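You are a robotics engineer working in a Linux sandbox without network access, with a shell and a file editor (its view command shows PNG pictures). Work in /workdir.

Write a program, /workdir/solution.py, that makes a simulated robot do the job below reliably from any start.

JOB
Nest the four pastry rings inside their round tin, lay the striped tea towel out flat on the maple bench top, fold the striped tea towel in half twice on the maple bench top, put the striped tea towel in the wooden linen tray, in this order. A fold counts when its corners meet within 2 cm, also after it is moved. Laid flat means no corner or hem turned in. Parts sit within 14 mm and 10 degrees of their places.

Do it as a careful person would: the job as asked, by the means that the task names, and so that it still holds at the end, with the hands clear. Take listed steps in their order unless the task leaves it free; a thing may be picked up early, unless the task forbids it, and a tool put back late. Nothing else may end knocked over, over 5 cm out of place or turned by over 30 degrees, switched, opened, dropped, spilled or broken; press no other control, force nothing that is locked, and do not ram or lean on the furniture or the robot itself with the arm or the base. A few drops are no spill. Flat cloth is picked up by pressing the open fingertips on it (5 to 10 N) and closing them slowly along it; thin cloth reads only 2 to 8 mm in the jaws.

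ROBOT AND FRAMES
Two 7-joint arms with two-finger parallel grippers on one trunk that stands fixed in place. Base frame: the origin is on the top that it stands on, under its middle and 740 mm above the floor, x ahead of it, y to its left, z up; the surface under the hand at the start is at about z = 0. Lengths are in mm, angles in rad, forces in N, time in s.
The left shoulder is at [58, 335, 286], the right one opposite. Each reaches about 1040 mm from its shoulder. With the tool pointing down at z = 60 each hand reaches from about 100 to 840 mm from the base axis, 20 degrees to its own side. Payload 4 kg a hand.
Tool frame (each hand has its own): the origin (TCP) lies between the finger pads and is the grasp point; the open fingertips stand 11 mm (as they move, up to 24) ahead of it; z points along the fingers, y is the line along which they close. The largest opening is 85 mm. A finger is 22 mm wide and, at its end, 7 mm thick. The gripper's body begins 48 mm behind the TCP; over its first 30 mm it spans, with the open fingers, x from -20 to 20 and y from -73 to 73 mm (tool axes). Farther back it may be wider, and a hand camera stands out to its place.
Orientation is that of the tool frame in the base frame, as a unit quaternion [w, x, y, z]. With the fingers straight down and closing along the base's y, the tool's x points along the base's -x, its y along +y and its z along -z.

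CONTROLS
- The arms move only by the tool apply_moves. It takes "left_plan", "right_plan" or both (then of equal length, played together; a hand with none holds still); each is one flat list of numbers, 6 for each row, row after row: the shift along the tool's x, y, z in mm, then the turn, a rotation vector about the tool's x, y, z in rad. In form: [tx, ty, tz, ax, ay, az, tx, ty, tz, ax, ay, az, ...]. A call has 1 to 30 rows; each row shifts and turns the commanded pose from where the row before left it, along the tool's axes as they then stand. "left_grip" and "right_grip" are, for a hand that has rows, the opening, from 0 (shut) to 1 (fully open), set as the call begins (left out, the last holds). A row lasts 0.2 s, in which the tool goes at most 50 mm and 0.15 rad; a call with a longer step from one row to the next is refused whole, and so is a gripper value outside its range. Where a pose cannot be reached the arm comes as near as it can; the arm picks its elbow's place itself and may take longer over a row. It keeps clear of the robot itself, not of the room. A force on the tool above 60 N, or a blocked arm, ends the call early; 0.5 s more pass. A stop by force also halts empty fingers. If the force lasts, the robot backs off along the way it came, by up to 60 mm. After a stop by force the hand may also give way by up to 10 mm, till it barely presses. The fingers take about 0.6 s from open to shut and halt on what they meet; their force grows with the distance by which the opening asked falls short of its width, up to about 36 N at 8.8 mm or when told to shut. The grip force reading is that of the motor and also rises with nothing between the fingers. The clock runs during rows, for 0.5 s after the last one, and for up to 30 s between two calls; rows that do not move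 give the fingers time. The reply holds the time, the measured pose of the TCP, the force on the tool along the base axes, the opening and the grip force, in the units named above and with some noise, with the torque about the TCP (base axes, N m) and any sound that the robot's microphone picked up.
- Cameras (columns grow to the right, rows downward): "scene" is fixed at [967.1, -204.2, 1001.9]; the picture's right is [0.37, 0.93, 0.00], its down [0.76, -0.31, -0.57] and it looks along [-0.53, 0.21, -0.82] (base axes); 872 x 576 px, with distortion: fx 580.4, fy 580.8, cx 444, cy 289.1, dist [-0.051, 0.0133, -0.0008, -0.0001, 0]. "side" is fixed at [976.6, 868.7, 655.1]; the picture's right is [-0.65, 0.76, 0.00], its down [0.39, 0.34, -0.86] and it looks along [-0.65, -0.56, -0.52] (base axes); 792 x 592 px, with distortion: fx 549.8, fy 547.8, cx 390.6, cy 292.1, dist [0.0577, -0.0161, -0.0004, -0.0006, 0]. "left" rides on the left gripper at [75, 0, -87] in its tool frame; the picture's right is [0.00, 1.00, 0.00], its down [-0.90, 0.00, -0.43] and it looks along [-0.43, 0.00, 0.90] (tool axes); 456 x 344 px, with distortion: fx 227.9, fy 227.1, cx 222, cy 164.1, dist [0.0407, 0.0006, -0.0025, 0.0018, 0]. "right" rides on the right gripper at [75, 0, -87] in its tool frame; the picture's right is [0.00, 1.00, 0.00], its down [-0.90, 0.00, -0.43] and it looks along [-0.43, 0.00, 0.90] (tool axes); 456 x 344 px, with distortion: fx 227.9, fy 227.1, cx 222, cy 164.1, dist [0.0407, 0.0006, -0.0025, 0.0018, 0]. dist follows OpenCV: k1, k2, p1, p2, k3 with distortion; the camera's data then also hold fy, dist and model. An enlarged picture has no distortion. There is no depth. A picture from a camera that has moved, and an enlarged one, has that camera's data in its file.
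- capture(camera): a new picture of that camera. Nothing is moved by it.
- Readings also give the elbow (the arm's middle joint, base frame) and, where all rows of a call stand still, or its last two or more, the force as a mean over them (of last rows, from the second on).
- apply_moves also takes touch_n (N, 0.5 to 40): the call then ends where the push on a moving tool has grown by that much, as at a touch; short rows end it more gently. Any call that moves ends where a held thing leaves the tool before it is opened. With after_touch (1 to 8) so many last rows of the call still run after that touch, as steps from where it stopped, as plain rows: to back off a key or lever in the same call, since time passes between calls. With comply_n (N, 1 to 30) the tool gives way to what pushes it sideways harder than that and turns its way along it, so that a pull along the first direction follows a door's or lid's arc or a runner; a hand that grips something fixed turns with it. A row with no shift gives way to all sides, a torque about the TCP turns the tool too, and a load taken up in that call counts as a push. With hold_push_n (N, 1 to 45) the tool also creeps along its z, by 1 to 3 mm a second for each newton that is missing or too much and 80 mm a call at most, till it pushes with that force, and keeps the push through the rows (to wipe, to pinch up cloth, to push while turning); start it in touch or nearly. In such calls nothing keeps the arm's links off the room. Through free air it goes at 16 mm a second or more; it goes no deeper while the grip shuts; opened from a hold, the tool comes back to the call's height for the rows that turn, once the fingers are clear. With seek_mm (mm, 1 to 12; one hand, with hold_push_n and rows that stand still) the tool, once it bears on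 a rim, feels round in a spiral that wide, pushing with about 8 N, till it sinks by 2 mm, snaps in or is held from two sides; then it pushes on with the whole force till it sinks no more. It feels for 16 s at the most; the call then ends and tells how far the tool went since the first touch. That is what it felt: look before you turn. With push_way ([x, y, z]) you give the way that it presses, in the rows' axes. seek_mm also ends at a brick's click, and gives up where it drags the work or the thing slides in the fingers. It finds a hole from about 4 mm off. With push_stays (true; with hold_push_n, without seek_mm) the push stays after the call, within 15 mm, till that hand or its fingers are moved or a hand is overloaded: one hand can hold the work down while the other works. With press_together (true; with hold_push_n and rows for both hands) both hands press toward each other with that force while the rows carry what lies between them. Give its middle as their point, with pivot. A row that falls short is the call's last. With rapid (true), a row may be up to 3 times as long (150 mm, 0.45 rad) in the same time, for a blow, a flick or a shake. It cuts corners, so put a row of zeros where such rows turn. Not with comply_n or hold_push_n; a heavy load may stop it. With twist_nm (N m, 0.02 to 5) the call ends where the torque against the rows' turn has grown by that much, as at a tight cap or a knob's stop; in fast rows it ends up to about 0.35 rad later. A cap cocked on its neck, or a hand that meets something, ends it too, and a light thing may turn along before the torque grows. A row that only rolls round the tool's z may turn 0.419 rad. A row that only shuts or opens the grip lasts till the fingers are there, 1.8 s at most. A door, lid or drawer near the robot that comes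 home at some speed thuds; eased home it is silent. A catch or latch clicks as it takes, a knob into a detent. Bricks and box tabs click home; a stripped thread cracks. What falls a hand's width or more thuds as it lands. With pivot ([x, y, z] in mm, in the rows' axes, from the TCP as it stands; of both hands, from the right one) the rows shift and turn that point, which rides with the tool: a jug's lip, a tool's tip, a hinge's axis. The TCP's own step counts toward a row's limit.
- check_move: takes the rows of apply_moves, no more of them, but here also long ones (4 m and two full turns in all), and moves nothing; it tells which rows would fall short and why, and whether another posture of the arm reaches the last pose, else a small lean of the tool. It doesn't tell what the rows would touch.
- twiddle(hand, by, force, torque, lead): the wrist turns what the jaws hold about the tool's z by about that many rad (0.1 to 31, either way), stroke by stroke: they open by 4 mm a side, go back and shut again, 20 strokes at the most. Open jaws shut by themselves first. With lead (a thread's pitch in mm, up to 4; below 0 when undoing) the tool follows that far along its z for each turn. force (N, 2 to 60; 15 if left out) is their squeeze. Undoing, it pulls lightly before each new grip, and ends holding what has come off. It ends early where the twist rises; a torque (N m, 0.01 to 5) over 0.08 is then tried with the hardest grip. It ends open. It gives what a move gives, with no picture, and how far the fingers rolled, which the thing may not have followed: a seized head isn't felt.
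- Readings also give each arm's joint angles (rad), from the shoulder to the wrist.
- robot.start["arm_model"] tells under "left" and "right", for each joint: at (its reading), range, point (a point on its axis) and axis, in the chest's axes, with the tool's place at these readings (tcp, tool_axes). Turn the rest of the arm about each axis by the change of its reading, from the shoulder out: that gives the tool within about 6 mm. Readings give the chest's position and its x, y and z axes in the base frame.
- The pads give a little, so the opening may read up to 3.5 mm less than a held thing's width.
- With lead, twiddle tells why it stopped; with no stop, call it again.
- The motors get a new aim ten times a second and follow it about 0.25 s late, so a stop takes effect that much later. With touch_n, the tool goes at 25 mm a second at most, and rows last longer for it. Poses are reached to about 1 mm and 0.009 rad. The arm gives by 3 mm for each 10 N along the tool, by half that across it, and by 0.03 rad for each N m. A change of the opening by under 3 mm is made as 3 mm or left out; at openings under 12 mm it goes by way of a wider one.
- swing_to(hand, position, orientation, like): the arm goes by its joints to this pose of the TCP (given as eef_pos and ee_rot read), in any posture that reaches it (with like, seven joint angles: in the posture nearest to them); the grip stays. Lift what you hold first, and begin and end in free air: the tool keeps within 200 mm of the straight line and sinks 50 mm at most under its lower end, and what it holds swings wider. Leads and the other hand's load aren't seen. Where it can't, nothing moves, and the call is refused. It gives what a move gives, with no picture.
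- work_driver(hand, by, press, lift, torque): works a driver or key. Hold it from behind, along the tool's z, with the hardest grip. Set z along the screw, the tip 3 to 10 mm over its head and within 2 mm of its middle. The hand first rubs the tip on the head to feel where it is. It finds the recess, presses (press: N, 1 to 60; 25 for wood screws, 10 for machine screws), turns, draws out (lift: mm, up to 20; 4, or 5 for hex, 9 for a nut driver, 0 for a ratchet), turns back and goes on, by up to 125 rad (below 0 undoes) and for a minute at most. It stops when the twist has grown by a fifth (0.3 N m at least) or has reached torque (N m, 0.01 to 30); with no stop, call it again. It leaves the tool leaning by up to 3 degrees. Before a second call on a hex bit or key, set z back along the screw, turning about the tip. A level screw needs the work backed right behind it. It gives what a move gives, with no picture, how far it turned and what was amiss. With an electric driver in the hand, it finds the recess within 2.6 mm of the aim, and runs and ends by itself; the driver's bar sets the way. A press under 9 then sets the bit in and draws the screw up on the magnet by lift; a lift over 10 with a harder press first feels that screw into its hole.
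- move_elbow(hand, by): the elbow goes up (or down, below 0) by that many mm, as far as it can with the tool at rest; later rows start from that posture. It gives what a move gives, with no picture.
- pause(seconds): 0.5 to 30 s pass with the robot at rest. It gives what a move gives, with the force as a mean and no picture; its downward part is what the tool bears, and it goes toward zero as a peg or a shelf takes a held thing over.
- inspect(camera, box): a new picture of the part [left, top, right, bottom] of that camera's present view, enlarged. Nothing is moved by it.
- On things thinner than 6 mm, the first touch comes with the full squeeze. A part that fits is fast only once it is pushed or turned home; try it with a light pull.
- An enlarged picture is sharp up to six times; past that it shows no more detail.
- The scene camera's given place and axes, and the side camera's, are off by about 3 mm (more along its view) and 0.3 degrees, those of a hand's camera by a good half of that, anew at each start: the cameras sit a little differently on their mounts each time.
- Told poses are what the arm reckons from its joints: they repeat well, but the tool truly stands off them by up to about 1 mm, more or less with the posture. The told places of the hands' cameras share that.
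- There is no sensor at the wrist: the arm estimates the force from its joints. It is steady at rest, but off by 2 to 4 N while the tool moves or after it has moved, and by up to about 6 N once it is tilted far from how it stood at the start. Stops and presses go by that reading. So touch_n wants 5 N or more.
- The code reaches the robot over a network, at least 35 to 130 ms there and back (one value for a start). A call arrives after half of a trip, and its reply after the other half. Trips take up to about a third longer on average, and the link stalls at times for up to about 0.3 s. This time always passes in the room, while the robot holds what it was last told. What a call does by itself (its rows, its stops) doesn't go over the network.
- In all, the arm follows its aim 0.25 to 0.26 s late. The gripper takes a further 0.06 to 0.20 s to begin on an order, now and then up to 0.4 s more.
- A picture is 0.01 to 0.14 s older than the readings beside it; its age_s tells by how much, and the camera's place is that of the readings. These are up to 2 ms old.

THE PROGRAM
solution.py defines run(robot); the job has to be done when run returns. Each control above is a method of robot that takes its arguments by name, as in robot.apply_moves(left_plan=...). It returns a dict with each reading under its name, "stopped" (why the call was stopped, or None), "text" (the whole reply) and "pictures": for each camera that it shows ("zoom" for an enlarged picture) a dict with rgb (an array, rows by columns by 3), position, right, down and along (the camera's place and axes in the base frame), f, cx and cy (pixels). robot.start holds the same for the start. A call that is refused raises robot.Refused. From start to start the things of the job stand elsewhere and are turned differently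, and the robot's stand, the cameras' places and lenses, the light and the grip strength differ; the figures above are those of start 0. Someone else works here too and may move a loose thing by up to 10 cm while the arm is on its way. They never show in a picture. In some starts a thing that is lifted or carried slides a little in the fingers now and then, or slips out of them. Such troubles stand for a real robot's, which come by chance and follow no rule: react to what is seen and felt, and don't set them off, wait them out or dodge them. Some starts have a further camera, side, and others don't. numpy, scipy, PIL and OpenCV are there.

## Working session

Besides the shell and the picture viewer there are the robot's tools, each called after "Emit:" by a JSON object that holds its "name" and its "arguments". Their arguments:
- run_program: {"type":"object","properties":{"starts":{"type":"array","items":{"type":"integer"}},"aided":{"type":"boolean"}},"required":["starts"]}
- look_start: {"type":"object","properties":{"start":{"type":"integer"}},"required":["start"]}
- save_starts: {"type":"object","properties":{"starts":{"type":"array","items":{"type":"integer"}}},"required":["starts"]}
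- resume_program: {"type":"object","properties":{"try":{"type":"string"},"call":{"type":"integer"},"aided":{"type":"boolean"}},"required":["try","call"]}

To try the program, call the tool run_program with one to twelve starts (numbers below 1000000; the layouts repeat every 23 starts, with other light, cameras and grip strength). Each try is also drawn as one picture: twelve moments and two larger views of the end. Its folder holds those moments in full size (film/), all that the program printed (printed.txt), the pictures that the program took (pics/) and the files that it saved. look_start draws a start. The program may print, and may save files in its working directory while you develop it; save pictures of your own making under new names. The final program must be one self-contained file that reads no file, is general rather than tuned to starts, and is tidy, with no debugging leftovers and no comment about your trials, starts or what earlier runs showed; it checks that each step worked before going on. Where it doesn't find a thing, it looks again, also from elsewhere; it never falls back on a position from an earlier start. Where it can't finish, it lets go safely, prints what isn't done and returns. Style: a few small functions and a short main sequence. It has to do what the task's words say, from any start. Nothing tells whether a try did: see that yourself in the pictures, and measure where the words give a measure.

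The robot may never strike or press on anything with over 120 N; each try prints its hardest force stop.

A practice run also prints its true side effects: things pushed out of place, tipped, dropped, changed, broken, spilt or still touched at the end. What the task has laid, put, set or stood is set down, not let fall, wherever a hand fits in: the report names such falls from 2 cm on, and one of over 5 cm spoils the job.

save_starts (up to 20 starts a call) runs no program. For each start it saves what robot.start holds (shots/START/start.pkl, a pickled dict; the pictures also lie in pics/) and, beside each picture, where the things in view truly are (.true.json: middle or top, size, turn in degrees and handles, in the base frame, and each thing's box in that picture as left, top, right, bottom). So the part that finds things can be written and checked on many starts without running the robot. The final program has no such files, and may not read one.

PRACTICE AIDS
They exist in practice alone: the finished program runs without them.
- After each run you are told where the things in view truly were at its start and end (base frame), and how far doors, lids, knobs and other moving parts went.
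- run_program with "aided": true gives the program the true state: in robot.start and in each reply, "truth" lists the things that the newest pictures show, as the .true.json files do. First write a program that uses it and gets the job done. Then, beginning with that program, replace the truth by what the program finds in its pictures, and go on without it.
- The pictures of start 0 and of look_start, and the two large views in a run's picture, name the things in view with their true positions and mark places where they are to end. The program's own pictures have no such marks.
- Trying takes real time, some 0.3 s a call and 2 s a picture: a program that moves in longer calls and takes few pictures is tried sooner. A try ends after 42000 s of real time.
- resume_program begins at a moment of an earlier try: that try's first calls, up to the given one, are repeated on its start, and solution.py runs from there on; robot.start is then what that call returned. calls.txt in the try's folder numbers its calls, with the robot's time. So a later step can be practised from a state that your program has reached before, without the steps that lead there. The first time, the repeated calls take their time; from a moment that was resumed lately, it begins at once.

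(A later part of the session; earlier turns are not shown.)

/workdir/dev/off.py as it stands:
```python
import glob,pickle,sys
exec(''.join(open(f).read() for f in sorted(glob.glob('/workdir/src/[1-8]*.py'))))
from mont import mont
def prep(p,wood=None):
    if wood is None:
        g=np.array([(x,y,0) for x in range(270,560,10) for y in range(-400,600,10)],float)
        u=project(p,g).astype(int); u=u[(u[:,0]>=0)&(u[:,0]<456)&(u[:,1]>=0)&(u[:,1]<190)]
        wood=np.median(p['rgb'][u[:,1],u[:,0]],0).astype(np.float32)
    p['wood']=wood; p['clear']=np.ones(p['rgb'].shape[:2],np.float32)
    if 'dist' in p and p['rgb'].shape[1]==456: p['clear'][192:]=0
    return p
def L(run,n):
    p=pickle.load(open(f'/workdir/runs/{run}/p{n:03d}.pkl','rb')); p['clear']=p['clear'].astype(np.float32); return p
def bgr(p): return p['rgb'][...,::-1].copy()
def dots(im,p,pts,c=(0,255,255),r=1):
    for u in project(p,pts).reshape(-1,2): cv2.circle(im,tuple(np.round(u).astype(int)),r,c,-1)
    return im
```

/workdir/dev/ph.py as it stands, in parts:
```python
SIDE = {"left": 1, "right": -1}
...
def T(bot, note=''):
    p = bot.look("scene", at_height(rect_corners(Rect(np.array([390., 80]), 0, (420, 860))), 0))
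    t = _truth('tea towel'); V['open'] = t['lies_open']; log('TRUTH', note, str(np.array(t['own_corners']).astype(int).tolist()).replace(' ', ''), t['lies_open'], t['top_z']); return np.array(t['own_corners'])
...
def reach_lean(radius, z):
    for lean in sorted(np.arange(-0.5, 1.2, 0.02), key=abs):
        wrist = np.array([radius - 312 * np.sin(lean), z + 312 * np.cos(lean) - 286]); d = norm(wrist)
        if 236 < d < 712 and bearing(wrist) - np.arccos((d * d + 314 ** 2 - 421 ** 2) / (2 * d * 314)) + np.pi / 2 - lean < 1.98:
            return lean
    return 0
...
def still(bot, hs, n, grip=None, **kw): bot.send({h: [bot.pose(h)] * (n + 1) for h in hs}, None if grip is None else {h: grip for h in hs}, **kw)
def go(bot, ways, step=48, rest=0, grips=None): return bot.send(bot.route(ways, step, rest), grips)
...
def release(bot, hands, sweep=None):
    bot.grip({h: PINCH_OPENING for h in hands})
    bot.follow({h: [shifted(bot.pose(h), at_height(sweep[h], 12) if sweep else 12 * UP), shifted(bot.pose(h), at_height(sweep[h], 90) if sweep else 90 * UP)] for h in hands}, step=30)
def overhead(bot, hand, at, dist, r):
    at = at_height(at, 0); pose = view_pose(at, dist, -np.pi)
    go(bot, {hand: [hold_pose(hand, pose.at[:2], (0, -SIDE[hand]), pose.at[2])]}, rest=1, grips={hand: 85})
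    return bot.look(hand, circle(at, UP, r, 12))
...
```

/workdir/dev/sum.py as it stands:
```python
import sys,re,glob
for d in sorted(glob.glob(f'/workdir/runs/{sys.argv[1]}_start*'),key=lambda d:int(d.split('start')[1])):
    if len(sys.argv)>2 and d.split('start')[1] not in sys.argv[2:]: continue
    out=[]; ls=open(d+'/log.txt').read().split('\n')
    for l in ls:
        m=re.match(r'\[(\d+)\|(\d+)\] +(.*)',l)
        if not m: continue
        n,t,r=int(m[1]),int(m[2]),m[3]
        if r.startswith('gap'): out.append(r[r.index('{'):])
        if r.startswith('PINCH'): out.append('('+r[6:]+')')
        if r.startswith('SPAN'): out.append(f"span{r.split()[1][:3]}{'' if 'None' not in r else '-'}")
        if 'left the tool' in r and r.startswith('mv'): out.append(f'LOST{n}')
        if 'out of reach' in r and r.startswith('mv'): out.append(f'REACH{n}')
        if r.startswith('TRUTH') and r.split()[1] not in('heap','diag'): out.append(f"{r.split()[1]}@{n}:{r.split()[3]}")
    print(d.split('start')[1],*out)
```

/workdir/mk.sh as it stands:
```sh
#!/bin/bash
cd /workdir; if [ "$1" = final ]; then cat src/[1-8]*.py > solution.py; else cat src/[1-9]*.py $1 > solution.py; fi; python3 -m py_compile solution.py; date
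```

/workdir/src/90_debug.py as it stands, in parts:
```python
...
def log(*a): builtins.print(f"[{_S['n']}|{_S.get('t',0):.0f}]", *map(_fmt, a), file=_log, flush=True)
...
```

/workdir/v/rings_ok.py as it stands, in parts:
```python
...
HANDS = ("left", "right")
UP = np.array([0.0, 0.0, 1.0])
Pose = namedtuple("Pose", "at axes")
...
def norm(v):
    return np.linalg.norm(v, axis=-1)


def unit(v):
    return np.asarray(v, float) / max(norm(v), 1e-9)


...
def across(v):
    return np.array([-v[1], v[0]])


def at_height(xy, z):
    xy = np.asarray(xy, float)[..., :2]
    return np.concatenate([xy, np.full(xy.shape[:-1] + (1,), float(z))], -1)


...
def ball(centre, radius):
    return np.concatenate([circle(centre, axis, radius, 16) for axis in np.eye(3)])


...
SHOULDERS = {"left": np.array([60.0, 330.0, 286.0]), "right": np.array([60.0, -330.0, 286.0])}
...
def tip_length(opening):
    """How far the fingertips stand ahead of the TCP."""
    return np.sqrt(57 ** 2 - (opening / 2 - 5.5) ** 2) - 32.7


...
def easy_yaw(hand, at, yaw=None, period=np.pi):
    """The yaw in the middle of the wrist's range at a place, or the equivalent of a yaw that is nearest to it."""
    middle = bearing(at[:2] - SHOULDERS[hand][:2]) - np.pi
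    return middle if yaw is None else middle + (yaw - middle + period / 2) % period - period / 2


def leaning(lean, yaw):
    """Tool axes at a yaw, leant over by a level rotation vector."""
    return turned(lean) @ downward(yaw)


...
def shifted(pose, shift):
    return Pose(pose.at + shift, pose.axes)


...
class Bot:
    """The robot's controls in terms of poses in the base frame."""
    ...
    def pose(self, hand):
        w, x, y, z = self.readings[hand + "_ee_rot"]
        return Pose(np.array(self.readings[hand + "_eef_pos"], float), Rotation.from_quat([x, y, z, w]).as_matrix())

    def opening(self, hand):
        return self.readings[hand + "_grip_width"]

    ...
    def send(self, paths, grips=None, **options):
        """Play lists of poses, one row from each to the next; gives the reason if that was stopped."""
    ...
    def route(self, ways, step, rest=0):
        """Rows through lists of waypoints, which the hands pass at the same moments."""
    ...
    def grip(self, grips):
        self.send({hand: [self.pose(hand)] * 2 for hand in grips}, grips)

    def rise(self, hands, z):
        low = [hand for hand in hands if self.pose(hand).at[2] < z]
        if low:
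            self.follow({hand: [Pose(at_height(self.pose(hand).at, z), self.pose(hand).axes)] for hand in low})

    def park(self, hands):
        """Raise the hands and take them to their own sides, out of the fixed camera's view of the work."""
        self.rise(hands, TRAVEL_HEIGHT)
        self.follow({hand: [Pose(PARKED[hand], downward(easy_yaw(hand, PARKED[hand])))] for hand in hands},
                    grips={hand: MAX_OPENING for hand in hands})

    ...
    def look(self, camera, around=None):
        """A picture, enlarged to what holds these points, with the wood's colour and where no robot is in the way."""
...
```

Emit:
{"name": "run_program", "arguments": {"starts": [0,3,5,10,12,13,16,17,20], "aided": true}}

```text
start 0: the program ran to its end; ended at 202 s after 108 calls; force stops 0; side effects: striped towel is still touched; picture: runs/017_start0/film.png
truly, at the start (base frame, mm): shallow round tin middle [479.0, 573.0, 17.0], turned -174.0 degrees; red pastry ring middle [385.0, 536.0, 24.0], turned 173.0 degrees; yellow pastry ring middle [321.0, 442.0, 24.0], turned -51.0 degrees; green pastry ring middle [510.0, 436.0, 24.0], turned 55.0 degrees; blue pastry ring middle [417.0, 372.0, 21.0], turned 25.0 degrees; striped tea towel middle [318.0, 198.0, 26.0], its own corners [[311.0, 229.0, 1.0], [217.0, 121.0, 1.0], [327.0, 126.0, 35.0], [450.0, 309.0, 1.0]], 20% lying open; maple bench top top [182.0, 130.0, 0.0], turned 90.0 degrees; wooden linen tray top [341.0, -292.0, 6.0], turned 97.0 degrees; long drying board middle [372.0, 478.0, 5.0], turned 96.0 degrees; wooden linen tray middle [341.0, -292.0, 15.0], turned 97.0 degrees
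truly, at the end (base frame, mm): shallow round tin middle [479.0, 573.0, 17.0], turned -174.0 degrees; red pastry ring middle [385.0, 536.0, 24.0], turned 173.0 degrees; yellow pastry ring middle [321.0, 442.0, 24.0], turned -51.0 degrees; green pastry ring middle [510.0, 436.0, 24.0], turned 55.0 degrees; blue pastry ring middle [417.0, 372.0, 21.0], turned 25.0 degrees; striped tea towel middle [351.0, 87.0, 14.0], its own corners [[349.0, 305.0, 5.0], [362.0, -65.0, 71.0], [328.0, -95.0, 1.0], [305.0, 312.0, 3.0]], 34% lying open; maple bench top top [182.0, 130.0, 0.0], turned 90.0 degrees; wooden linen tray top [341.0, -292.0, 6.0], turned 97.0 degrees; wooden linen tray middle [341.0, -292.0, 15.0], turned 97.0 degrees; long drying board middle [372.0, 478.0, 5.0], turned 96.0 degrees
<run_path>.Trouble: the right hand did not get to its goal

start 3: the program ran to its end; ended at 113 s after 69 calls; force stops 0; side effects: striped towel is still touched; picture: runs/017_start3/film.png
truly, at the start (base frame, mm): shallow round tin middle [533.0, 329.0, 17.0], turned 106.0 degrees; red pastry ring middle [485.0, 396.0, 24.0], turned -169.0 degrees; yellow pastry ring middle [331.0, 336.0, 24.0], turned -83.0 degrees; green pastry ring middle [509.0, 477.0, 24.0], turned 119.0 degrees; blue pastry ring middle [433.0, 296.0, 22.0], turned -126.0 degrees; striped tea towel middle [380.0, 98.0, 22.0], its own corners [[372.0, 127.0, 1.0], [280.0, 16.0, 1.0], [387.0, 29.0, 32.0], [499.0, 230.0, 2.0]], 21% lying open; maple bench top top [182.0, 30.0, 0.0], turned 90.0 degrees; wooden linen tray top [332.0, -360.0, 6.0], turned 77.0 degrees; long drying board middle [419.0, 397.0, 5.0], turned 97.0 degrees
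truly, at the end (base frame, mm): shallow round tin middle [533.0, 329.0, 17.0], turned 106.0 degrees; red pastry ring middle [485.0, 396.0, 24.0], turned -169.0 degrees; yellow pastry ring middle [331.0, 336.0, 24.0], turned -83.0 degrees; green pastry ring middle [509.0, 477.0, 24.0], turned 119.0 degrees; blue pastry ring middle [433.0, 296.0, 22.0], turned -126.0 degrees; striped tea towel middle [414.0, -158.0, 93.0], its own corners [[494.0, -22.0, 6.0], [429.0, -182.0, 303.0], [340.0, -312.0, 73.0], [415.0, 7.0, 1.0]], 20% lying open; maple bench top top [182.0, 30.0, 0.0], turned 90.0 degrees; wooden linen tray top [332.0, -360.0, 6.0], turned 77.0 degrees; long drying board middle [419.0, 397.0, 5.0], turned 97.0 degrees; wooden linen tray middle [332.0, -360.0, 15.0], turned 77.0 degrees
truly, parts that move: cream bakery box right lid wing turns from 90 (shut) to 0 (open) degrees: 0 at the start, 0 to 0 on the way, 0 at the end; cream bakery box right back ear turns from 90 (shut) to 0 (open) degrees: 0 at the start, 0 to 0 on the way, 0 at the end; cream bakery box lid turns from 90 (shut) to 0 (open) degrees: 0 at the start, 0 to 0 on the way, 0 at the end; cream bakery box lid flap turns from 90 (shut) to 0 (open) degrees: 0 at the start, 0 to 0 on the way, 0 at the end; cream bakery box right side turns from 90 (shut) to 0 (open) degrees: 0 at the start, 0 to 0 on the way, 0 at the end; cream bakery box back wall turns from 90 (shut) to 0 (open) degrees: -0 at the start, -0 to -0 on the way, -0 at the end; small pan clasp turns from 0 (shut) to 90 (open) degrees: 90 at the start, 90 to 90 on the way, 90 at the end; cream bakery box right front ear turns from 90 (shut) to 0 (open) degrees: -0 at the start, -0 to -0 on the way, -0 at the end
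<run_path>.Trouble: stopped in row 12 (left hand): the held thing left the tool; the commanded pose is now the measured

start 5: the program ran to its end; ended at 117 s after 68 calls; force stops 0; side effects: striped towel is still touched; picture: runs/017_start5/film.png
truly, at the start (base frame, mm): shallow round tin middle [483.0, 432.0, 17.0], turned -108.0 degrees; red pastry ring middle [486.0, 353.0, 24.0], turned 164.0 degrees; yellow pastry ring middle [341.0, 401.0, 24.0], turned 30.0 degrees; green pastry ring middle [360.0, 476.0, 24.0], turned 65.0 degrees; blue pastry ring middle [407.0, 302.0, 20.0], turned 65.0 degrees; striped tea towel middle [395.0, 109.0, 22.0], its own corners [[381.0, 131.0, 1.0], [287.0, 35.0, 1.0], [411.0, 46.0, 33.0], [539.0, 222.0, 2.0]], 22% lying open; maple bench top top [182.0, 80.0, 0.0], turned 90.0 degrees; wooden linen tray top [371.0, -344.0, 6.0], turned 90.0 degrees; long drying board middle [418.0, 418.0, 5.0], turned 91.0 degrees; wooden linen tray middle [371.0, -344.0, 15.0], turned 90.0 degrees
truly, at the end (base frame, mm): shallow round tin middle [483.0, 432.0, 17.0], turned -108.0 degrees; red pastry ring middle [486.0, 353.0, 24.0], turned 164.0 degrees; yellow pastry ring middle [341.0, 401.0, 24.0], turned 30.0 degrees; green pastry ring middle [360.0, 476.0, 24.0], turned 65.0 degrees; blue pastry ring middle [391.0, 309.0, 21.0], turned 45.0 degrees; striped tea towel middle [361.0, 46.0, 4.0], its own corners [[351.0, 238.0, 7.0], [324.0, -129.0, 4.0], [260.0, -179.0, 3.0], [297.0, 275.0, 2.0]], 50% lying open; maple bench top top [182.0, 80.0, 0.0], turned 90.0 degrees; wooden linen tray top [371.0, -344.0, 6.0], turned 90.0 degrees; long drying board middle [418.0, 418.0, 5.0],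 turned 91.0 degrees; wooden linen tray middle [371.0, -344.0, 15.0], turned 90.0 degrees
<run_path>.Trouble: stopped in row 15 (left hand): the held thing left the tool; the commanded pose is now the measured

start 10: the program ran to its end; ended at 87 s after 53 calls; force stops 1, the hardest at 68 N; side effects: pastry yellow is still touched; striped towel is still touched; picture: runs/017_start10/film.png
truly, at the start (base frame, mm): shallow round tin middle [496.0, 541.0, 17.0], turned 28.0 degrees; red pastry ring middle [509.0, 426.0, 24.0], turned 160.0 degrees; yellow pastry ring middle [389.0, 324.0, 14.0], turned 114.0 degrees; green pastry ring middle [333.0, 537.0, 24.0], turned -87.0 degrees; blue pastry ring middle [423.0, 445.0, 24.0], turned -87.0 degrees; striped tea towel middle [359.0, 122.0, 20.0], its own corners [[356.0, 164.0, 1.0], [270.0, 27.0, 1.0], [376.0, 66.0, 19.0], [479.0, 259.0, 1.0]], 19% lying open; wooden linen tray top [364.0, -282.0, 6.0], turned 96.0 degrees; long drying board middle [425.0, 493.0, 5.0], turned 93.0 degrees
truly, at the end (base frame, mm): shallow round tin middle [496.0, 541.0, 17.0], turned 28.0 degrees; red pastry ring middle [509.0, 426.0, 24.0], turned 160.0 degrees; yellow pastry ring middle [308.0, 330.0, 14.0], turned 104.0 degrees; green pastry ring middle [333.0, 537.0, 24.0], turned -87.0 degrees; blue pastry ring middle [423.0, 445.0, 24.0], turned -87.0 degrees; striped tea towel middle [445.0, 133.0, 1.0], its own corners [[597.0, 363.0, -29.0], [595.0, -107.0, -5.0], [313.0, -61.0, 3.0], [331.0, 330.0, 9.0]], 88% lying open; maple bench top top [182.0, 130.0, 0.0], turned 90.0 degrees; wooden linen tray top [364.0, -282.0, 6.0], turned 96.0 degrees; long drying board middle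 [425.0, 493.0, 5.0], turned 93.0 degrees; wooden linen tray middle [364.0, -282.0, 15.0], turned 96.0 degrees; cream bakery box right front ear middle [315.0, -32.0, -308.0], turned to -0.0 degrees (shut 90.0, open 0.0); cream bakery box wall top middle [212.0, -55.0, -308.0], turned to -0.0 degrees (shut 90.0, open 0.0); cream bakery box inner wall middle [212.0, -79.0, -308.0], turned to 0.0 degrees (shut 90.0, open 0.0); cream bakery box front wall middle [212.0, -30.0, -308.0], turned to -0.0 degrees (shut 90.0, open 0.0); cream bakery box right side middle [315.0, 68.0, -308.0], turned to 0.0 degrees (shut 90.0, open 0.0); cream bakery box right lid wing middle [305.0, 262.0, -308.0], turned to 0.0 degrees (shut 90.0, open 0.0)
truly, parts that move: cream bakery box right lid wing turns from 90 (shut) to 0 (open) degrees: 0 at the start, 0 to 0 on the way, 0 at the end; cream bakery box right back ear turns from 90 (shut) to 0 (open) degrees: 0 at the start, 0 to 0 on the way, 0 at the end; cream bakery box right side turns from 90 (shut) to 0 (open) degrees: 0 at the start, 0 to 0 on the way, 0 at the end; cream bakery box lid turns from 90 (shut) to 0 (open) degrees: 0 at the start, 0 to 0 on the way, 0 at the end; cream bakery box back wall turns from 90 (shut) to 0 (open) degrees: -0 at the start, -0 to -0 on the way, -0 at the end; cream bakery box lid flap turns from 90 (shut) to 0 (open) degrees: 0 at the start, 0 to 0 on the way, 0 at the end; cream bakery box right front ear turns from 90 (shut) to 0 (open) degrees: -0 at the start, -0 to -0 on the way, -0 at the end; cream bakery box front wall turns from 90 (shut) to 0 (open) degrees: -0 at the start, -0 to -0 on the way, -0 at the end
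<run_path>.Trouble: stopped in row 17 (left hand): the force on the tool passed its limit at 68 N (the readings are from

start 12: the program ran to its end; ended at 97 s after 55 calls; force stops 1, the hardest at 65 N; side effects: pastry yellow is still touched; striped towel is still touched; picture: runs/017_start12/film.png
truly, at the start (base frame, mm): shallow round tin middle [507.0, 499.0, 17.0], turned 167.0 degrees; red pastry ring middle [395.0, 593.0, 24.0], turned -105.0 degrees; yellow pastry ring middle [402.0, 321.0, 14.0], turned 134.0 degrees; green pastry ring middle [335.0, 591.0, 24.0], turned -87.0 degrees; blue pastry ring middle [368.0, 463.0, 24.0], turned -122.0 degrees; striped tea towel middle [374.0, 87.0, 19.0], its own corners [[369.0, 123.0, 1.0], [308.0, -17.0, 1.0], [396.0, 31.0, 22.0], [478.0, 233.0, 2.0]], 20% lying open; maple bench top top [182.0, 130.0, 0.0], turned 90.0 degrees; wooden linen tray top [331.0, -299.0, 6.0], turned 89.0 degrees; long drying board middle [402.0, 500.0, 5.0], turned 90.0 degrees; wooden linen tray middle [331.0, -299.0, 15.0], turned 89.0 degrees
truly, at the end (base frame, mm): shallow round tin middle [507.0, 499.0, 17.0], turned 167.0 degrees; red pastry ring middle [395.0, 593.0, 24.0], turned -105.0 degrees; yellow pastry ring middle [335.0, 326.0, 14.0], turned 131.0 degrees; green pastry ring middle [335.0, 591.0, 24.0], turned -87.0 degrees; blue pastry ring middle [368.0, 463.0, 24.0], turned -122.0 degrees; striped tea towel middle [465.0, 119.0, -1.0], its own corners [[596.0, 346.0, -46.0], [602.0, -110.0, -39.0], [347.0, -72.0, 10.0], [349.0, 310.0, 8.0]], 82% lying open; maple bench top top [182.0, 130.0, 0.0], turned 90.0 degrees; wooden linen tray top [331.0, -299.0, 6.0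], turned 89.0 degrees; long drying board middle [402.0, 500.0, 5.0], turned 90.0 degrees; wooden linen tray middle [331.0, -299.0, 15.0], turned 89.0 degrees; cream bakery box right front ear middle [315.0, -32.0, -308.0], turned to -0.0 degrees (shut 90.0, open 0.0); cream bakery box right lid wing middle [305.0, 262.0, -308.0], turned to 0.0 degrees (shut 90.0, open 0.0); cream bakery box inner wall middle [212.0, -79.0, -308.0], turned to 0.0 degrees (shut 90.0, open 0.0); cream bakery box wall top middle [212.0, -55.0, -308.0], turned to -0.0 degrees (shut 90.0, open 0.0); cream bakery box front wall middle [212.0, -30.0, -308.0], turned to -0.0 degrees (shut 90.0, open 0.0); cream bakery box right side middle [315.0, 68.0, -308.0], turned to 0.0 degrees (shut 90.0, open 0.0)
truly, parts that move: cream bakery box right back ear turns from 90 (shut) to 0 (open) degrees: 0 at the start, 0 to 0 on the way, 0 at the end; cream bakery box right lid wing turns from 90 (shut) to 0 (open) degrees: 0 at the start, 0 to 0 on the way, 0 at the end; cream bakery box right side turns from 90 (shut) to 0 (open) degrees: 0 at the start, 0 to 0 on the way, 0 at the end; cream bakery box back wall turns from 90 (shut) to 0 (open) degrees: -0 at the start, -0 to -0 on the way, -0 at the end; cream bakery box lid turns from 90 (shut) to 0 (open) degrees: 0 at the start, 0 to 0 on the way, 0 at the end; cream bakery box right front ear turns from 90 (shut) to 0 (open) degrees: -0 at the start, -0 to -0 on the way, -0 at the end; cream bakery box front wall turns from 90 (shut) to 0 (open) degrees: -0 at the start, -0 to -0 on the way, -0 at the end; cream bakery box wall top turns from 90 (shut) to 0 (open) degrees: -0 at the start, -0 to -0 on the way, -0 at the end
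<run_path>.Trouble: stopped in row 17 (left hand): the force on the tool passed its limit at 65 N (the readings are from

start 13: the program ran to its end; ended at 78 s after 46 calls; force stops 1, the hardest at 64 N; side effects: pastry yellow is still touched; striped towel is still touched; picture: runs/017_start13/film.png
truly, at the start (base frame, mm): shallow round tin middle [514.0, 484.0, 17.0], turned 54.0 degrees; red pastry ring middle [296.0, 480.0, 24.0], turned 123.0 degrees; yellow pastry ring middle [404.0, 349.0, 14.0], turned 87.0 degrees; green pastry ring middle [327.0, 559.0, 24.0], turned -43.0 degrees; blue pastry ring middle [398.0, 455.0, 24.0], turned -89.0 degrees; striped tea towel middle [370.0, 170.0, 20.0], its own corners [[366.0, 205.0, 1.0], [277.0, 84.0, 1.0], [393.0, 112.0, 22.0], [502.0, 294.0, 1.0]], 20% lying open; maple bench top top [182.0, 130.0, 0.0], turned 90.0 degrees; wooden linen tray top [374.0, -285.0, 6.0], turned 83.0 degrees; long drying board middle [403.0, 503.0, 5.0], turned 91.0 degrees
truly, at the end (base frame, mm): shallow round tin middle [514.0, 484.0, 17.0], turned 54.0 degrees; red pastry ring middle [296.0, 480.0, 24.0], turned 123.0 degrees; yellow pastry ring middle [330.0, 357.0, 14.0], turned 79.0 degrees; green pastry ring middle [327.0, 559.0, 24.0], turned -43.0 degrees; blue pastry ring middle [398.0, 455.0, 24.0], turned -89.0 degrees; striped tea towel middle [461.0, 147.0, -1.0], its own corners [[606.0, 382.0, -28.0], [583.0, -84.0, -36.0], [305.0, -69.0, 2.0], [338.0, 337.0, 7.0]], 84% lying open; maple bench top top [182.0, 130.0, 0.0], turned 90.0 degrees; wooden linen tray top [374.0, -285.0, 6.0], turned 83.0 degrees; long drying board middle [403.0, 503.0, 5.0], turned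 91.0 degrees; wooden linen tray middle [374.0, -285.0, 15.0], turned 83.0 degrees
<run_path>.Trouble: stopped in row 17 (left hand): the force on the tool passed its limit at 64 N (the readings are from

start 16: the program ran to its end; ended at 108 s after 62 calls; force stops 0; side effects: striped towel is still touched; picture: runs/017_start16/film.png
truly, at the start (base frame, mm): shallow round tin middle [441.0, 631.0, 17.0], turned -177.0 degrees; red pastry ring middle [464.0, 482.0, 24.0], turned 76.0 degrees; yellow pastry ring middle [342.0, 415.0, 20.0], turned 106.0 degrees; green pastry ring middle [294.0, 567.0, 24.0], turned -79.0 degrees; blue pastry ring middle [395.0, 489.0, 24.0], turned -79.0 degrees; striped tea towel middle [323.0, 188.0, 23.0], its own corners [[332.0, 223.0, 1.0], [259.0, 82.0, 2.0], [349.0, 130.0, 31.0], [436.0, 328.0, 2.0]], 20% lying open; maple bench top top [182.0, 180.0, 0.0], turned 90.0 degrees; wooden linen tray top [360.0, -210.0, 6.0], turned 102.0 degrees; long drying board middle [391.0, 537.0, 5.0], turned 101.0 degrees; wooden linen tray middle [360.0, -210.0, 15.0], turned 102.0 degrees
truly, at the end (base frame, mm): shallow round tin middle [441.0, 631.0, 17.0], turned -177.0 degrees; red pastry ring middle [464.0, 482.0, 24.0], turned 76.0 degrees; yellow pastry ring middle [319.0, 416.0, 21.0], turned 88.0 degrees; green pastry ring middle [294.0, 567.0, 24.0], turned -79.0 degrees; blue pastry ring middle [395.0, 489.0, 24.0], turned -79.0 degrees; striped tea towel middle [409.0, -11.0, 104.0], its own corners [[529.0, 130.0, 1.0], [424.0, -59.0, 296.0], [358.0, -166.0, 99.0], [403.0, 126.0, 1.0]], 25% lying open; maple bench top top [182.0, 180.0, 0.0], turned 90.0 degrees; wooden linen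 tray top [360.0, -210.0, 6.0], turned 102.0 degrees; long drying board middle [391.0, 537.0, 5.0], turned 101.0 degrees; wooden linen tray middle [360.0, -210.0, 15.0], turned 102.0 degrees
truly, parts that move: cream bakery box right lid wing turns from 90 (shut) to 0 (open) degrees: 0 at the start, 0 to 0 on the way, 0 at the end; cream bakery box right back ear turns from 90 (shut) to 0 (open) degrees: 0 at the start, 0 to 0 on the way, 0 at the end; cream bakery box lid turns from 90 (shut) to 0 (open) degrees: 0 at the start, 0 to 0 on the way, 0 at the end; cream bakery box right side turns from 90 (shut) to 0 (open) degrees: 0 at the start, 0 to 0 on the way, 0 at the end; cream bakery box back wall turns from 90 (shut) to 0 (open) degrees: -0 at the start, -0 to -0 on the way, -0 at the end; cream bakery box lid flap turns from 90 (shut) to 0 (open) degrees: 0 at the start, 0 to 0 on the way, 0 at the end; cream bakery box right front ear turns from 90 (shut) to 0 (open) degrees: -0 at the start, -0 to -0 on the way, -0 at the end; cream bakery box front wall turns from 90 (shut) to 0 (open) degrees: -0 at the start, -0 to -0 on the way, -0 at the end
<run_path>.Trouble: stopped in row 12 (left hand): the held thing left the tool; the commanded pose is now the measured

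start 17: the program ran to its end; ended at 144 s after 71 calls; force stops 0; side effects: striped towel is still touched; picture: runs/017_start17/film.png
truly, at the start (base frame, mm): shallow round tin middle [527.0, 342.0, 16.0], turned 88.0 degrees; red pastry ring middle [485.0, 476.0, 24.0], turned -34.0 degrees; yellow pastry ring middle [322.0, 215.0, 14.0], turned 177.0 degrees; green pastry ring middle [323.0, 453.0, 24.0], turned -75.0 degrees; blue pastry ring middle [406.0, 318.0, 24.0], turned 106.0 degrees; striped tea towel middle [352.0, 15.0, 20.0], its own corners [[363.0, 50.0, 1.0], [254.0, -54.0, 1.0], [362.0, -36.0, 34.0], [492.0, 111.0, 1.0]], 20% lying open; maple bench top top [182.0, 30.0, 0.0], turned 90.0 degrees; wooden linen tray top [328.0, -408.0, 6.0], turned 85.0 degrees; long drying board middle [388.0, 405.0, 5.0], turned 88.0 degrees
truly, at the end (base frame, mm): shallow round tin middle [527.0, 342.0, 16.0], turned 88.0 degrees; red pastry ring middle [485.0, 476.0, 24.0], turned -34.0 degrees; yellow pastry ring middle [262.0, 224.0, 14.0], turned -176.0 degrees; green pastry ring middle [323.0, 453.0, 24.0], turned -75.0 degrees; blue pastry ring middle [406.0, 318.0, 24.0], turned 106.0 degrees; striped tea towel middle [467.0, 29.0, 0.0], its own corners [[598.0, 262.0, -40.0], [606.0, -167.0, 12.0], [344.0, -175.0, 1.0], [304.0, 252.0, 3.0]], 83% lying open; maple bench top top [182.0, 30.0, 0.0], turned 90.0 degrees; wooden linen tray top [328.0, -408.0, 6.0], turned 85.0 degrees; long drying board middle [388.0, 405.0, 5.0], turned 88.0 degrees; wooden linen tray middle [328.0, -408.0, 15.0], turned 85.0 degrees; cream bakery box right front ear middle [315.0, -132.0, -308.0], turned to -0.0 degrees (shut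 90.0, open 0.0)
truly, parts that move: cream bakery box right back ear turns from 90 (shut) to 0 (open) degrees: 0 at the start, 0 to 0 on the way, 0 at the end; cream bakery box right lid wing turns from 90 (shut) to 0 (open) degrees: 0 at the start, 0 to 0 on the way, 0 at the end; cream bakery box right side turns from 90 (shut) to 0 (open) degrees: 0 at the start, 0 to 0 on the way, 0 at the end; cream bakery box back wall turns from 90 (shut) to 0 (open) degrees: -0 at the start, -0 to -0 on the way, -0 at the end; cream bakery box lid turns from 90 (shut) to 0 (open) degrees: 0 at the start, 0 to 0 on the way, 0 at the end; cream bakery box right front ear turns from 90 (shut) to 0 (open) degrees: -0 at the start, -0 to -0 on the way, -0 at the end; cream bakery box front wall turns from 90 (shut) to 0 (open) degrees: -0 at the start, -0 to -0 on the way, -0 at the end; cream bakery box inner wall turns from 90 (shut) to 0 (open) degrees: 0 at the start, 0 to 0 on the way, 0 at the end
<run_path>.Trouble: pinch failed

start 20: the program ran to its end; ended at 84 s after 51 calls; force stops 0; side effects: striped towel is still touched; picture: runs/017_start20/film.png
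truly, at the start (base frame, mm): shallow round tin middle [520.0, 518.0, 17.0], turned 69.0 degrees; red pastry ring middle [478.0, 418.0, 24.0], turned -129.0 degrees; yellow pastry ring middle [352.0, 333.0, 14.0], turned 151.0 degrees; green pastry ring middle [400.0, 591.0, 24.0], turned 84.0 degrees; blue pastry ring middle [385.0, 483.0, 24.0], turned 178.0 degrees; striped tea towel middle [346.0, 102.0, 22.0], its own corners [[347.0, 133.0, 1.0], [231.0, 35.0, 1.0], [334.0, 22.0, 20.0], [497.0, 190.0, 1.0]], 21% lying open; maple bench top top [182.0, 130.0, 0.0], turned 90.0 degrees; wooden linen tray top [364.0, -298.0, 6.0], turned 81.0 degrees; long drying board middle [414.0, 508.0, 5.0], turned 92.0 degrees; wooden linen tray middle [364.0, -298.0, 15.0], turned 81.0 degrees
truly, at the end (base frame, mm): shallow round tin middle [520.0, 518.0, 17.0], turned 69.0 degrees; red pastry ring middle [478.0, 418.0, 24.0], turned -129.0 degrees; yellow pastry ring middle [352.0, 333.0, 14.0], turned 151.0 degrees; green pastry ring middle [400.0, 591.0, 24.0], turned 84.0 degrees; blue pastry ring middle [385.0, 483.0, 24.0], turned 178.0 degrees; striped tea towel middle [494.0, 117.0, 6.0], its own corners [[417.0, 175.0, 1.0], [532.0, -158.0, 1.0], [269.0, 25.0, 1.0], [537.0, 355.0, 31.0]], 68% lying open; maple bench top top [182.0, 130.0, 0.0], turned 90.0 degrees; wooden linen tray top [364.0, -298.0, 6.0], turned 81.0 degrees; long drying board middle [414.0, 508.0, 5.0], turned 92.0 degrees; wooden linen tray middle [364.0, -298.0, 15.0], turned 81.0 degrees; cream bakery box right side middle [315.0, 68.0, -308.0], turned to 0.0 degrees (shut 90.0, open 0.0); cream bakery box right front ear middle [315.0, -32.0, -308.0], turned to -0.0 degrees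 (shut 90.0, open 0.0); cream bakery box middle [212.0, 68.0, -308.0], turned 0.0 degrees; cream bakery box front wall middle [212.0, -30.0, -308.0], turned to -0.0 degrees (shut 90.0, open 0.0); cream bakery box wall top middle [212.0, -55.0, -308.0], turned to -0.0 degrees (shut 90.0, open 0.0); cream bakery box inner wall middle [212.0, -79.0, -308.0], turned to 0.0 degrees (shut 90.0, open 0.0)
truly, parts that move: cream bakery box right back ear turns from 90 (shut) to 0 (open) degrees: 0 at the start, 0 to 0 on the way, 0 at the end; cream bakery box right side turns from 90 (shut) to 0 (open) degrees: 0 at the start, 0 to 0 on the way, 0 at the end; cream bakery box right lid wing turns from 90 (shut) to 0 (open) degrees: 0 at the start, 0 to 0 on the way, 0 at the end; cream bakery box back wall turns from 90 (shut) to 0 (open) degrees: -0 at the start, -0 to -0 on the way, -0 at the end; cream bakery box right front ear turns from 90 (shut) to 0 (open) degrees: -0 at the start, -0 to -0 on the way, -0 at the end; cream bakery box lid turns from 90 (shut) to 0 (open) degrees: 0 at the start, 0 to 0 on the way, 0 at the end; cream bakery box front wall turns from 90 (shut) to 0 (open) degrees: -0 at the start, -0 to -0 on the way, -0 at the end; cream bakery box wall top turns from 90 (shut) to 0 (open) degrees: -0 at the start, -0 to -0 on the way, -0 at the end
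<run_path>.Trouble: pinch failed
```

```bash
cd /workdir; python3 dev/sum.py 017; python3 dev/tm.py a 7 230 017_start0:scene; python3 dev/tm.py b 5 320 017_start3:scene 017_start5:scene 017_start16:scene 017_start17:scene 017_start20:scene
```

```text
0 {slow:0,yaw:0,sweep:0} (fast 6.80 > 2.7/35) tail@17:0.25 (fast 7.30 > 3.2/30) span458 released@34:0.66 (fast 6.50 > 0.0/19) (slow 4.10 > 2.4/30) span401 laid@58:0.92 LOST67 (fast 7.30 6.50 > 0.0/0 2.4/35) (slow 4.10 > 1.9/34) span419 laid@83:0.96 (fast 5.90 6.50 > 2.4/36 2.7/35) fold1held@94:0.41 fold1@98:0.41 (fast 7.60 > 3.2/32) REACH108
3 {slow:0,yaw:0,sweep:0} (fast 6.50 > 2.4/40) tail@17:0.23 (fast 6.50 > 2.4/40) span406 released@34:0.55 (fast 5.50 > 0.0/29) (slow 2.90 > 1.9/29) span383 laid@58:0.92 (fast 6.00 7.20 > 1.2/37 2.4/32) LOST69 span441
5 {slow:0,yaw:1,sweep:0} (fast 4.80 > 2.5/30) tail@17:0.27 (fast 6.40 > 1.7/29) span477 released@34:0.64 (fast 4.80 > 0.0/25) (slow 2.50 > 2.0/25) span406 laid@58:0.95 (fast 4.80 4.50 > 1.1/29 2.5/29) LOST68
10 {slow:0,yaw:1,sweep:0} (fast 6.00 > 2.5/26) tail@17:0.25 (fast 5.50 > 2.8/26) span419 released@34:0.62 (fast 4.50 > 0.0/17) (slow 3.20 > 2.5/19) span409
12 {slow:1,yaw:0,sweep:0} (slow 4.00 > 2.3/20) tail@18:0.28 (slow 2.60 > 2.6/19) span421 released@36:0.67 (slow 0.00 > 0.0/16) (fast 6.30 > 2.3/21) span410
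13 {slow:0,yaw:0,sweep:1} (fast 6.10 > 2.9/28) tail@17:0.27 (fast 6.50 > 2.9/28) span477 released@34:0.59 (fast 5.80 > 1.4/28) span413
16 {slow:0,yaw:1,sweep:0} (fast 7.20 > 2.4/18) tail@17:0.25 (fast 8.80 > 2.8/17) span483 released@34:0.64 (fast 5.60 > 2.0/22) span401 laid@51:0.92 (fast 5.60 7.20 > 1.2/22 2.4/22) LOST62 span440
17 {slow:1,yaw:1,sweep:0} (slow 3.00 > 2.3/19) tail@18:0.26 (slow 2.30 > 2.3/19) span498- released@37:0.58 (slow 1.90 > 1.5/16) span414 laid@55:0.88 (slow 0.00 2.30 > 0.0/7 2.3/21) LOST71 (fast 7.20 > 0.0/12)
20 {slow:1,yaw:0,sweep:0} (slow 2.40 > 2.4/19) tail@18:0.28 (slow 4.80 > 3.3/22) span479 released@36:0.65 (slow 1.50 > 0.0/9) (fast 6.40 > 0.0/14)
```

View /workdir/v/b.png

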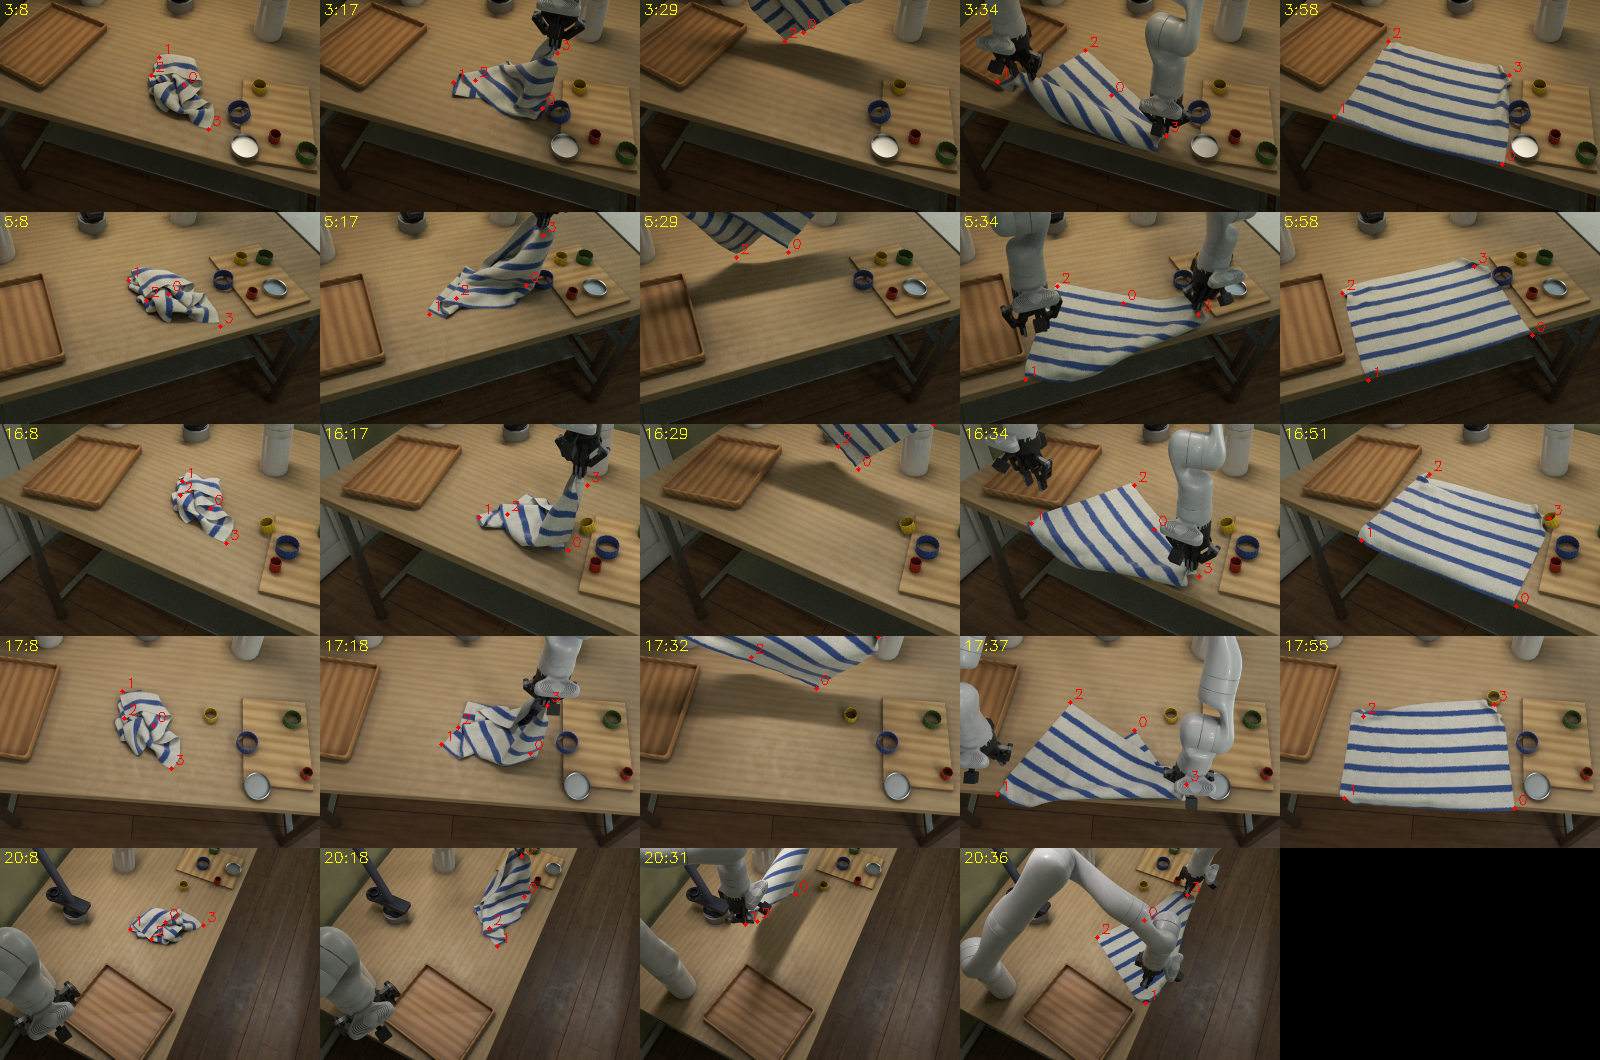

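```bash
cd /workdir; python3 dev/tm.py a 3 520 017_start0:60,85,94,98,100 017_start5:60; grep TRUTH runs/017_start0/log.txt runs/017_start5/log.txt| cut -d: -f2-; tail -22 runs/017_start0/log.txt | grep mv | cut -c1-260
```

```text
[8|8] TRUTH heap [[311,229,1],[217,121,1],[327,126,35],[450,309,1]] 0.20 70.00
[17|26] TRUTH tail [[409,324,1],[432,27,1],[360,92,1],[393,339,213]] 0.25 236.00
[29|47] TRUTH diag [[312,127,133],[249,-137,303],[217,-9,53],[245,328,303]] 0.31 326.00
[34|54] TRUTH released [[440,135,1],[566,-184,1],[279,-15,1],[545,328,44]] 0.66 67.00
[58|96] TRUTH laid [[584,357,5],[595,-112,-8],[310,-82,1],[297,323,1]] 0.92 27.00
[83|155] TRUTH laid [[593,330,0],[590,-116,2],[276,-127,1],[289,342,4]] 0.96 16.00
[94|177] TRUTH fold1held [[329,321,4],[325,-104,3],[269,-130,1],[302,334,8]] 0.41 21.00
[98|183] TRUTH fold1 [[343,329,5],[332,-114,4],[268,-129,1],[300,335,3]] 0.41 21.00
[8|8] TRUTH heap [[381,131,1],[287,35,1],[411,46,33],[539,222,2]] 0.22 63.00
[17|25] TRUTH tail [[380,260,1],[400,-63,1],[367,33,2],[387,273,198]] 0.27 236.00
[29|45] TRUTH diag [[305,90,116],[245,-215,295],[183,-37,32],[238,274,289]] 0.28 326.00
[34|52] TRUTH released [[411,105,1],[573,-230,1],[282,-64,1],[538,275,30]] 0.64 67.00
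[58|93] TRUTH laid [[598,288,7],[591,-177,0],[278,-174,3],[294,263,2]] 0.95 23.00
[106|200]    mv r[372, -91, 27] F[1, 1, 2] w3.5/32.3 1
[107|200]    mv r[372, -91, 52] F[0, 1, 0] w3.2/31.5 1
[108|202]    mv r[376, -47, 86] F[0, 0, 0] w3.2/31.6 21 right hand out of reach, approached as far as the arm can: row 3 (row 3: joint 1 at its end (1 is at the shoulder); short by 16.0 mm and 0.0 rad)
```

View /workdir/v/a.png

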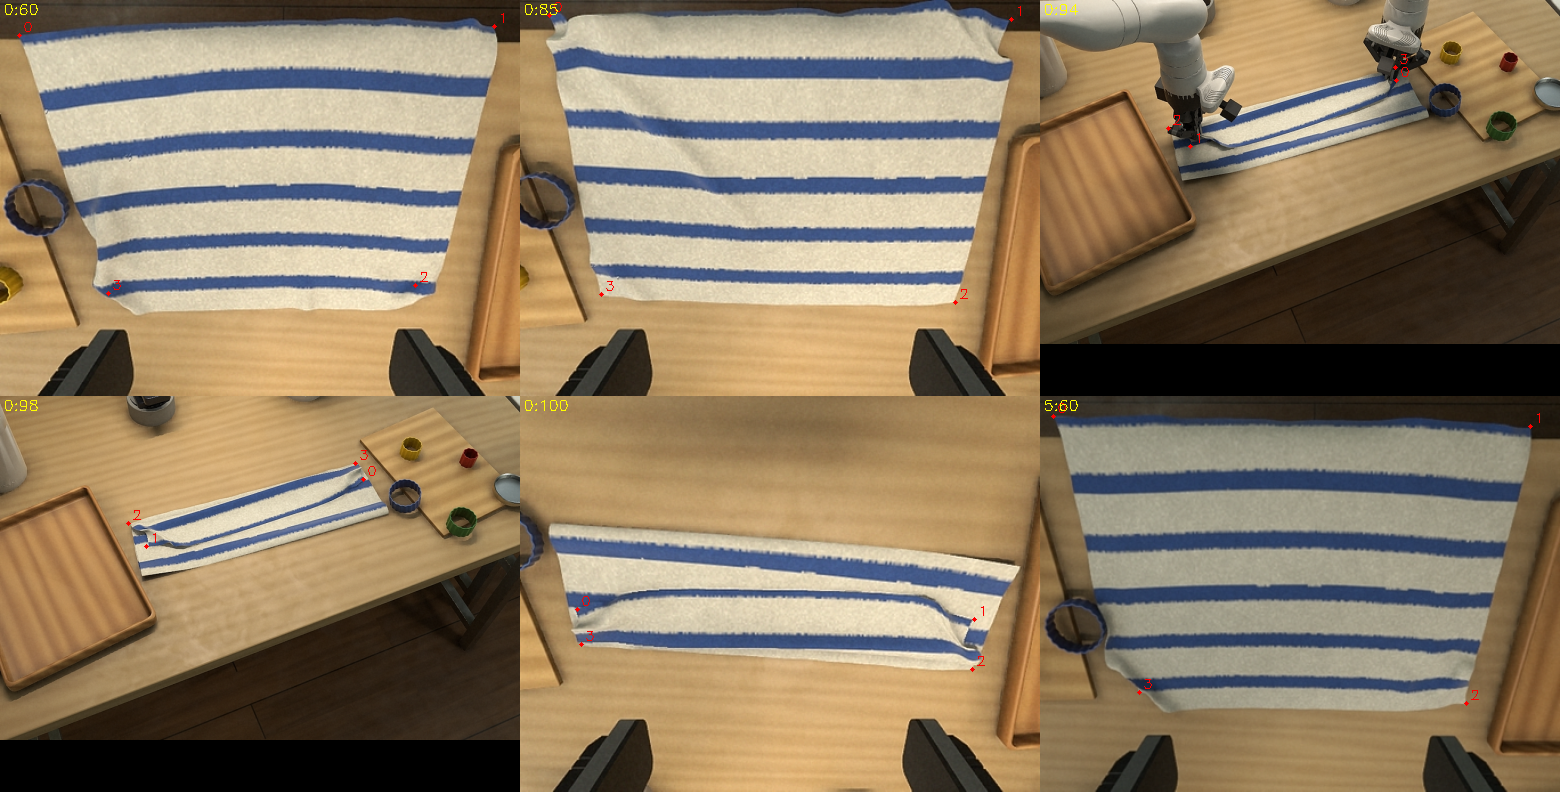

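```bash
cd /workdir; cat dev/ph.py > dev/p5.py; cat >> dev/p5.py <<'EOF'
def tp(hand, at, yaw, z):
    out = np.asarray(at, float)[:2] - SHOULDERS[hand][:2]
    return Pose(at_height(at, z), leaning(-reach_lean(norm(out), z) * at_height(across(unit(out)), 0), easy_yaw(hand, np.asarray(at, float), yaw, 2 * np.pi)))
def pin(bot, spots, opening, force, mode, thick=1):
    z = tip_length(opening) + thick + 1.5
    go(bot, {h: [tp(h, *s, 80), tp(h, *s, z)] for h, s in spots.items()}, grips={h: opening for h in spots})
    still(bot, spots, 4, hold_push_n=force)
    if mode == 'slow': still(bot, spots, 2, 0, hold_push_n=force); w = [bot.opening(h) for h in spots]; still(bot, spots, 1, max(w) + 4)
    elif mode == 'steps':
        for g in np.linspace(opening, 9, int(opening / 8))[1:]: still(bot, spots, 1, g, hold_push_n=force)
        w = [bot.opening(h) for h in spots]
    else: still(bot, spots, 2, 9, hold_push_n=force); w = [bot.opening(h) for h in spots]
    go(bot, {h: [shifted(bot.pose(h), 3 * UP)] for h in spots}); still(bot, spots, 1, 0)
    go(bot, {h: [shifted(bot.pose(h), 25 * UP)] for h in spots})
    log('PINCH', opening, force, mode, *w, '>', *[f"{bot.opening(h)}/{bot.readings[h + '_grasp_force']:.0f}" for h in spots])
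    return [h for h in spots if bot.opening(h) < 0.8]
def _run(robot):
    bot = Bot(robot); c = T(bot, 'begin'); k = int(c[0, 1]) % 4; log('gap', {'k': k})
    y = c[:, 1].mean(); bot.park(HANDS)
    # drag inward with pressed fingers
    sp = {h: ((315, y + SIDE[h] * 150), -np.pi) for h in HANDS}
    go(bot, {h: [tp(h, *s, 80), tp(h, *s, 26)] for h, s in sp.items()}, grips={h: 40 for h in sp}); still(bot, sp, 3, hold_push_n=4)
    bot.send(bot.route({h: [shifted(bot.pose(h), [-28, 0, 0])] for h in sp}, 8), hold_push_n=4); bot.rise(HANDS, 100); bot.park(HANDS)
    c = T(bot, 'wiped'); y = (c[0, 1] + c[1, 1]) / 2; far = (c[0, 0] + c[1, 0]) / 2 + 3
    sp = {'left': ((far - 14, y), -np.pi), 'right': ((far - 315 + 16, y), -np.pi)}
    todo = dict(sp)
    for o in (56, 64, 70):
        todo = {h: sp[h] for h in pin(bot, todo, o, 7, 'slow' if k % 2 else 'steps')}
        if not todo: break
    def path(keys, step=30, rest=0): go(bot, {h: [tp(h, (s[0][0], y + dy), s[1], z) for dy, z in keys] for h, s in sp.items()}, step, rest)
    path([(0, 200), (150, 300)], rest=4); T(bot, 'hang1')
    path([(120, 240), (0, 110), (-70, 50), (-100, 30)]); release(bot, HANDS); bot.park(HANDS)
    c = T(bot, 'fold1'); overhead(bot, 'left', c.mean(0) - [0, 110, 0], 360, 230); bot.park(['left'])
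    tests = [(56, 7, 'slow'), (56, 10, 'steps'), (70, 7, 'steps'), (56, 5, 'fast'), (70, 10, 'slow'), (44, 14, 'steps')]
    for o, f, m in tests[k:] + tests[:k]:
        i = 0 if (o, f, m) in tests[::2] else 3
        s = 1 if i == 3 else -1
        pair = [j for j in range(4) if (c[j, 0] < c[:, 0].mean()) == (i == 3)]
        at = np.array([(max if s > 0 else min)(c[pair, 0]) + s * (o / 2 + 22), c[pair, 1].min() - 15])
        pin(bot, {'left': (at, -np.pi / 2)}, o, f, m, 3)
        go(bot, {'left': [tp('left', at, -np.pi / 2, 85)]}); c = T(bot, 'lifted'); log('PINCH', 'z', c[pair, 2]); bot.look('left', ball(bot.pose('left').at - 30 * UP, 90))
        go(bot, {'left': [tp('left', at + [s * 10, 0], -np.pi / 2, 29)]}, 20); bot.grip({'left': o}); bot.rise(['left'], 90); c = T(bot, 'back')
EOF
./mk.sh dev/p5.py
```

```text
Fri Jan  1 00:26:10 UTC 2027
```

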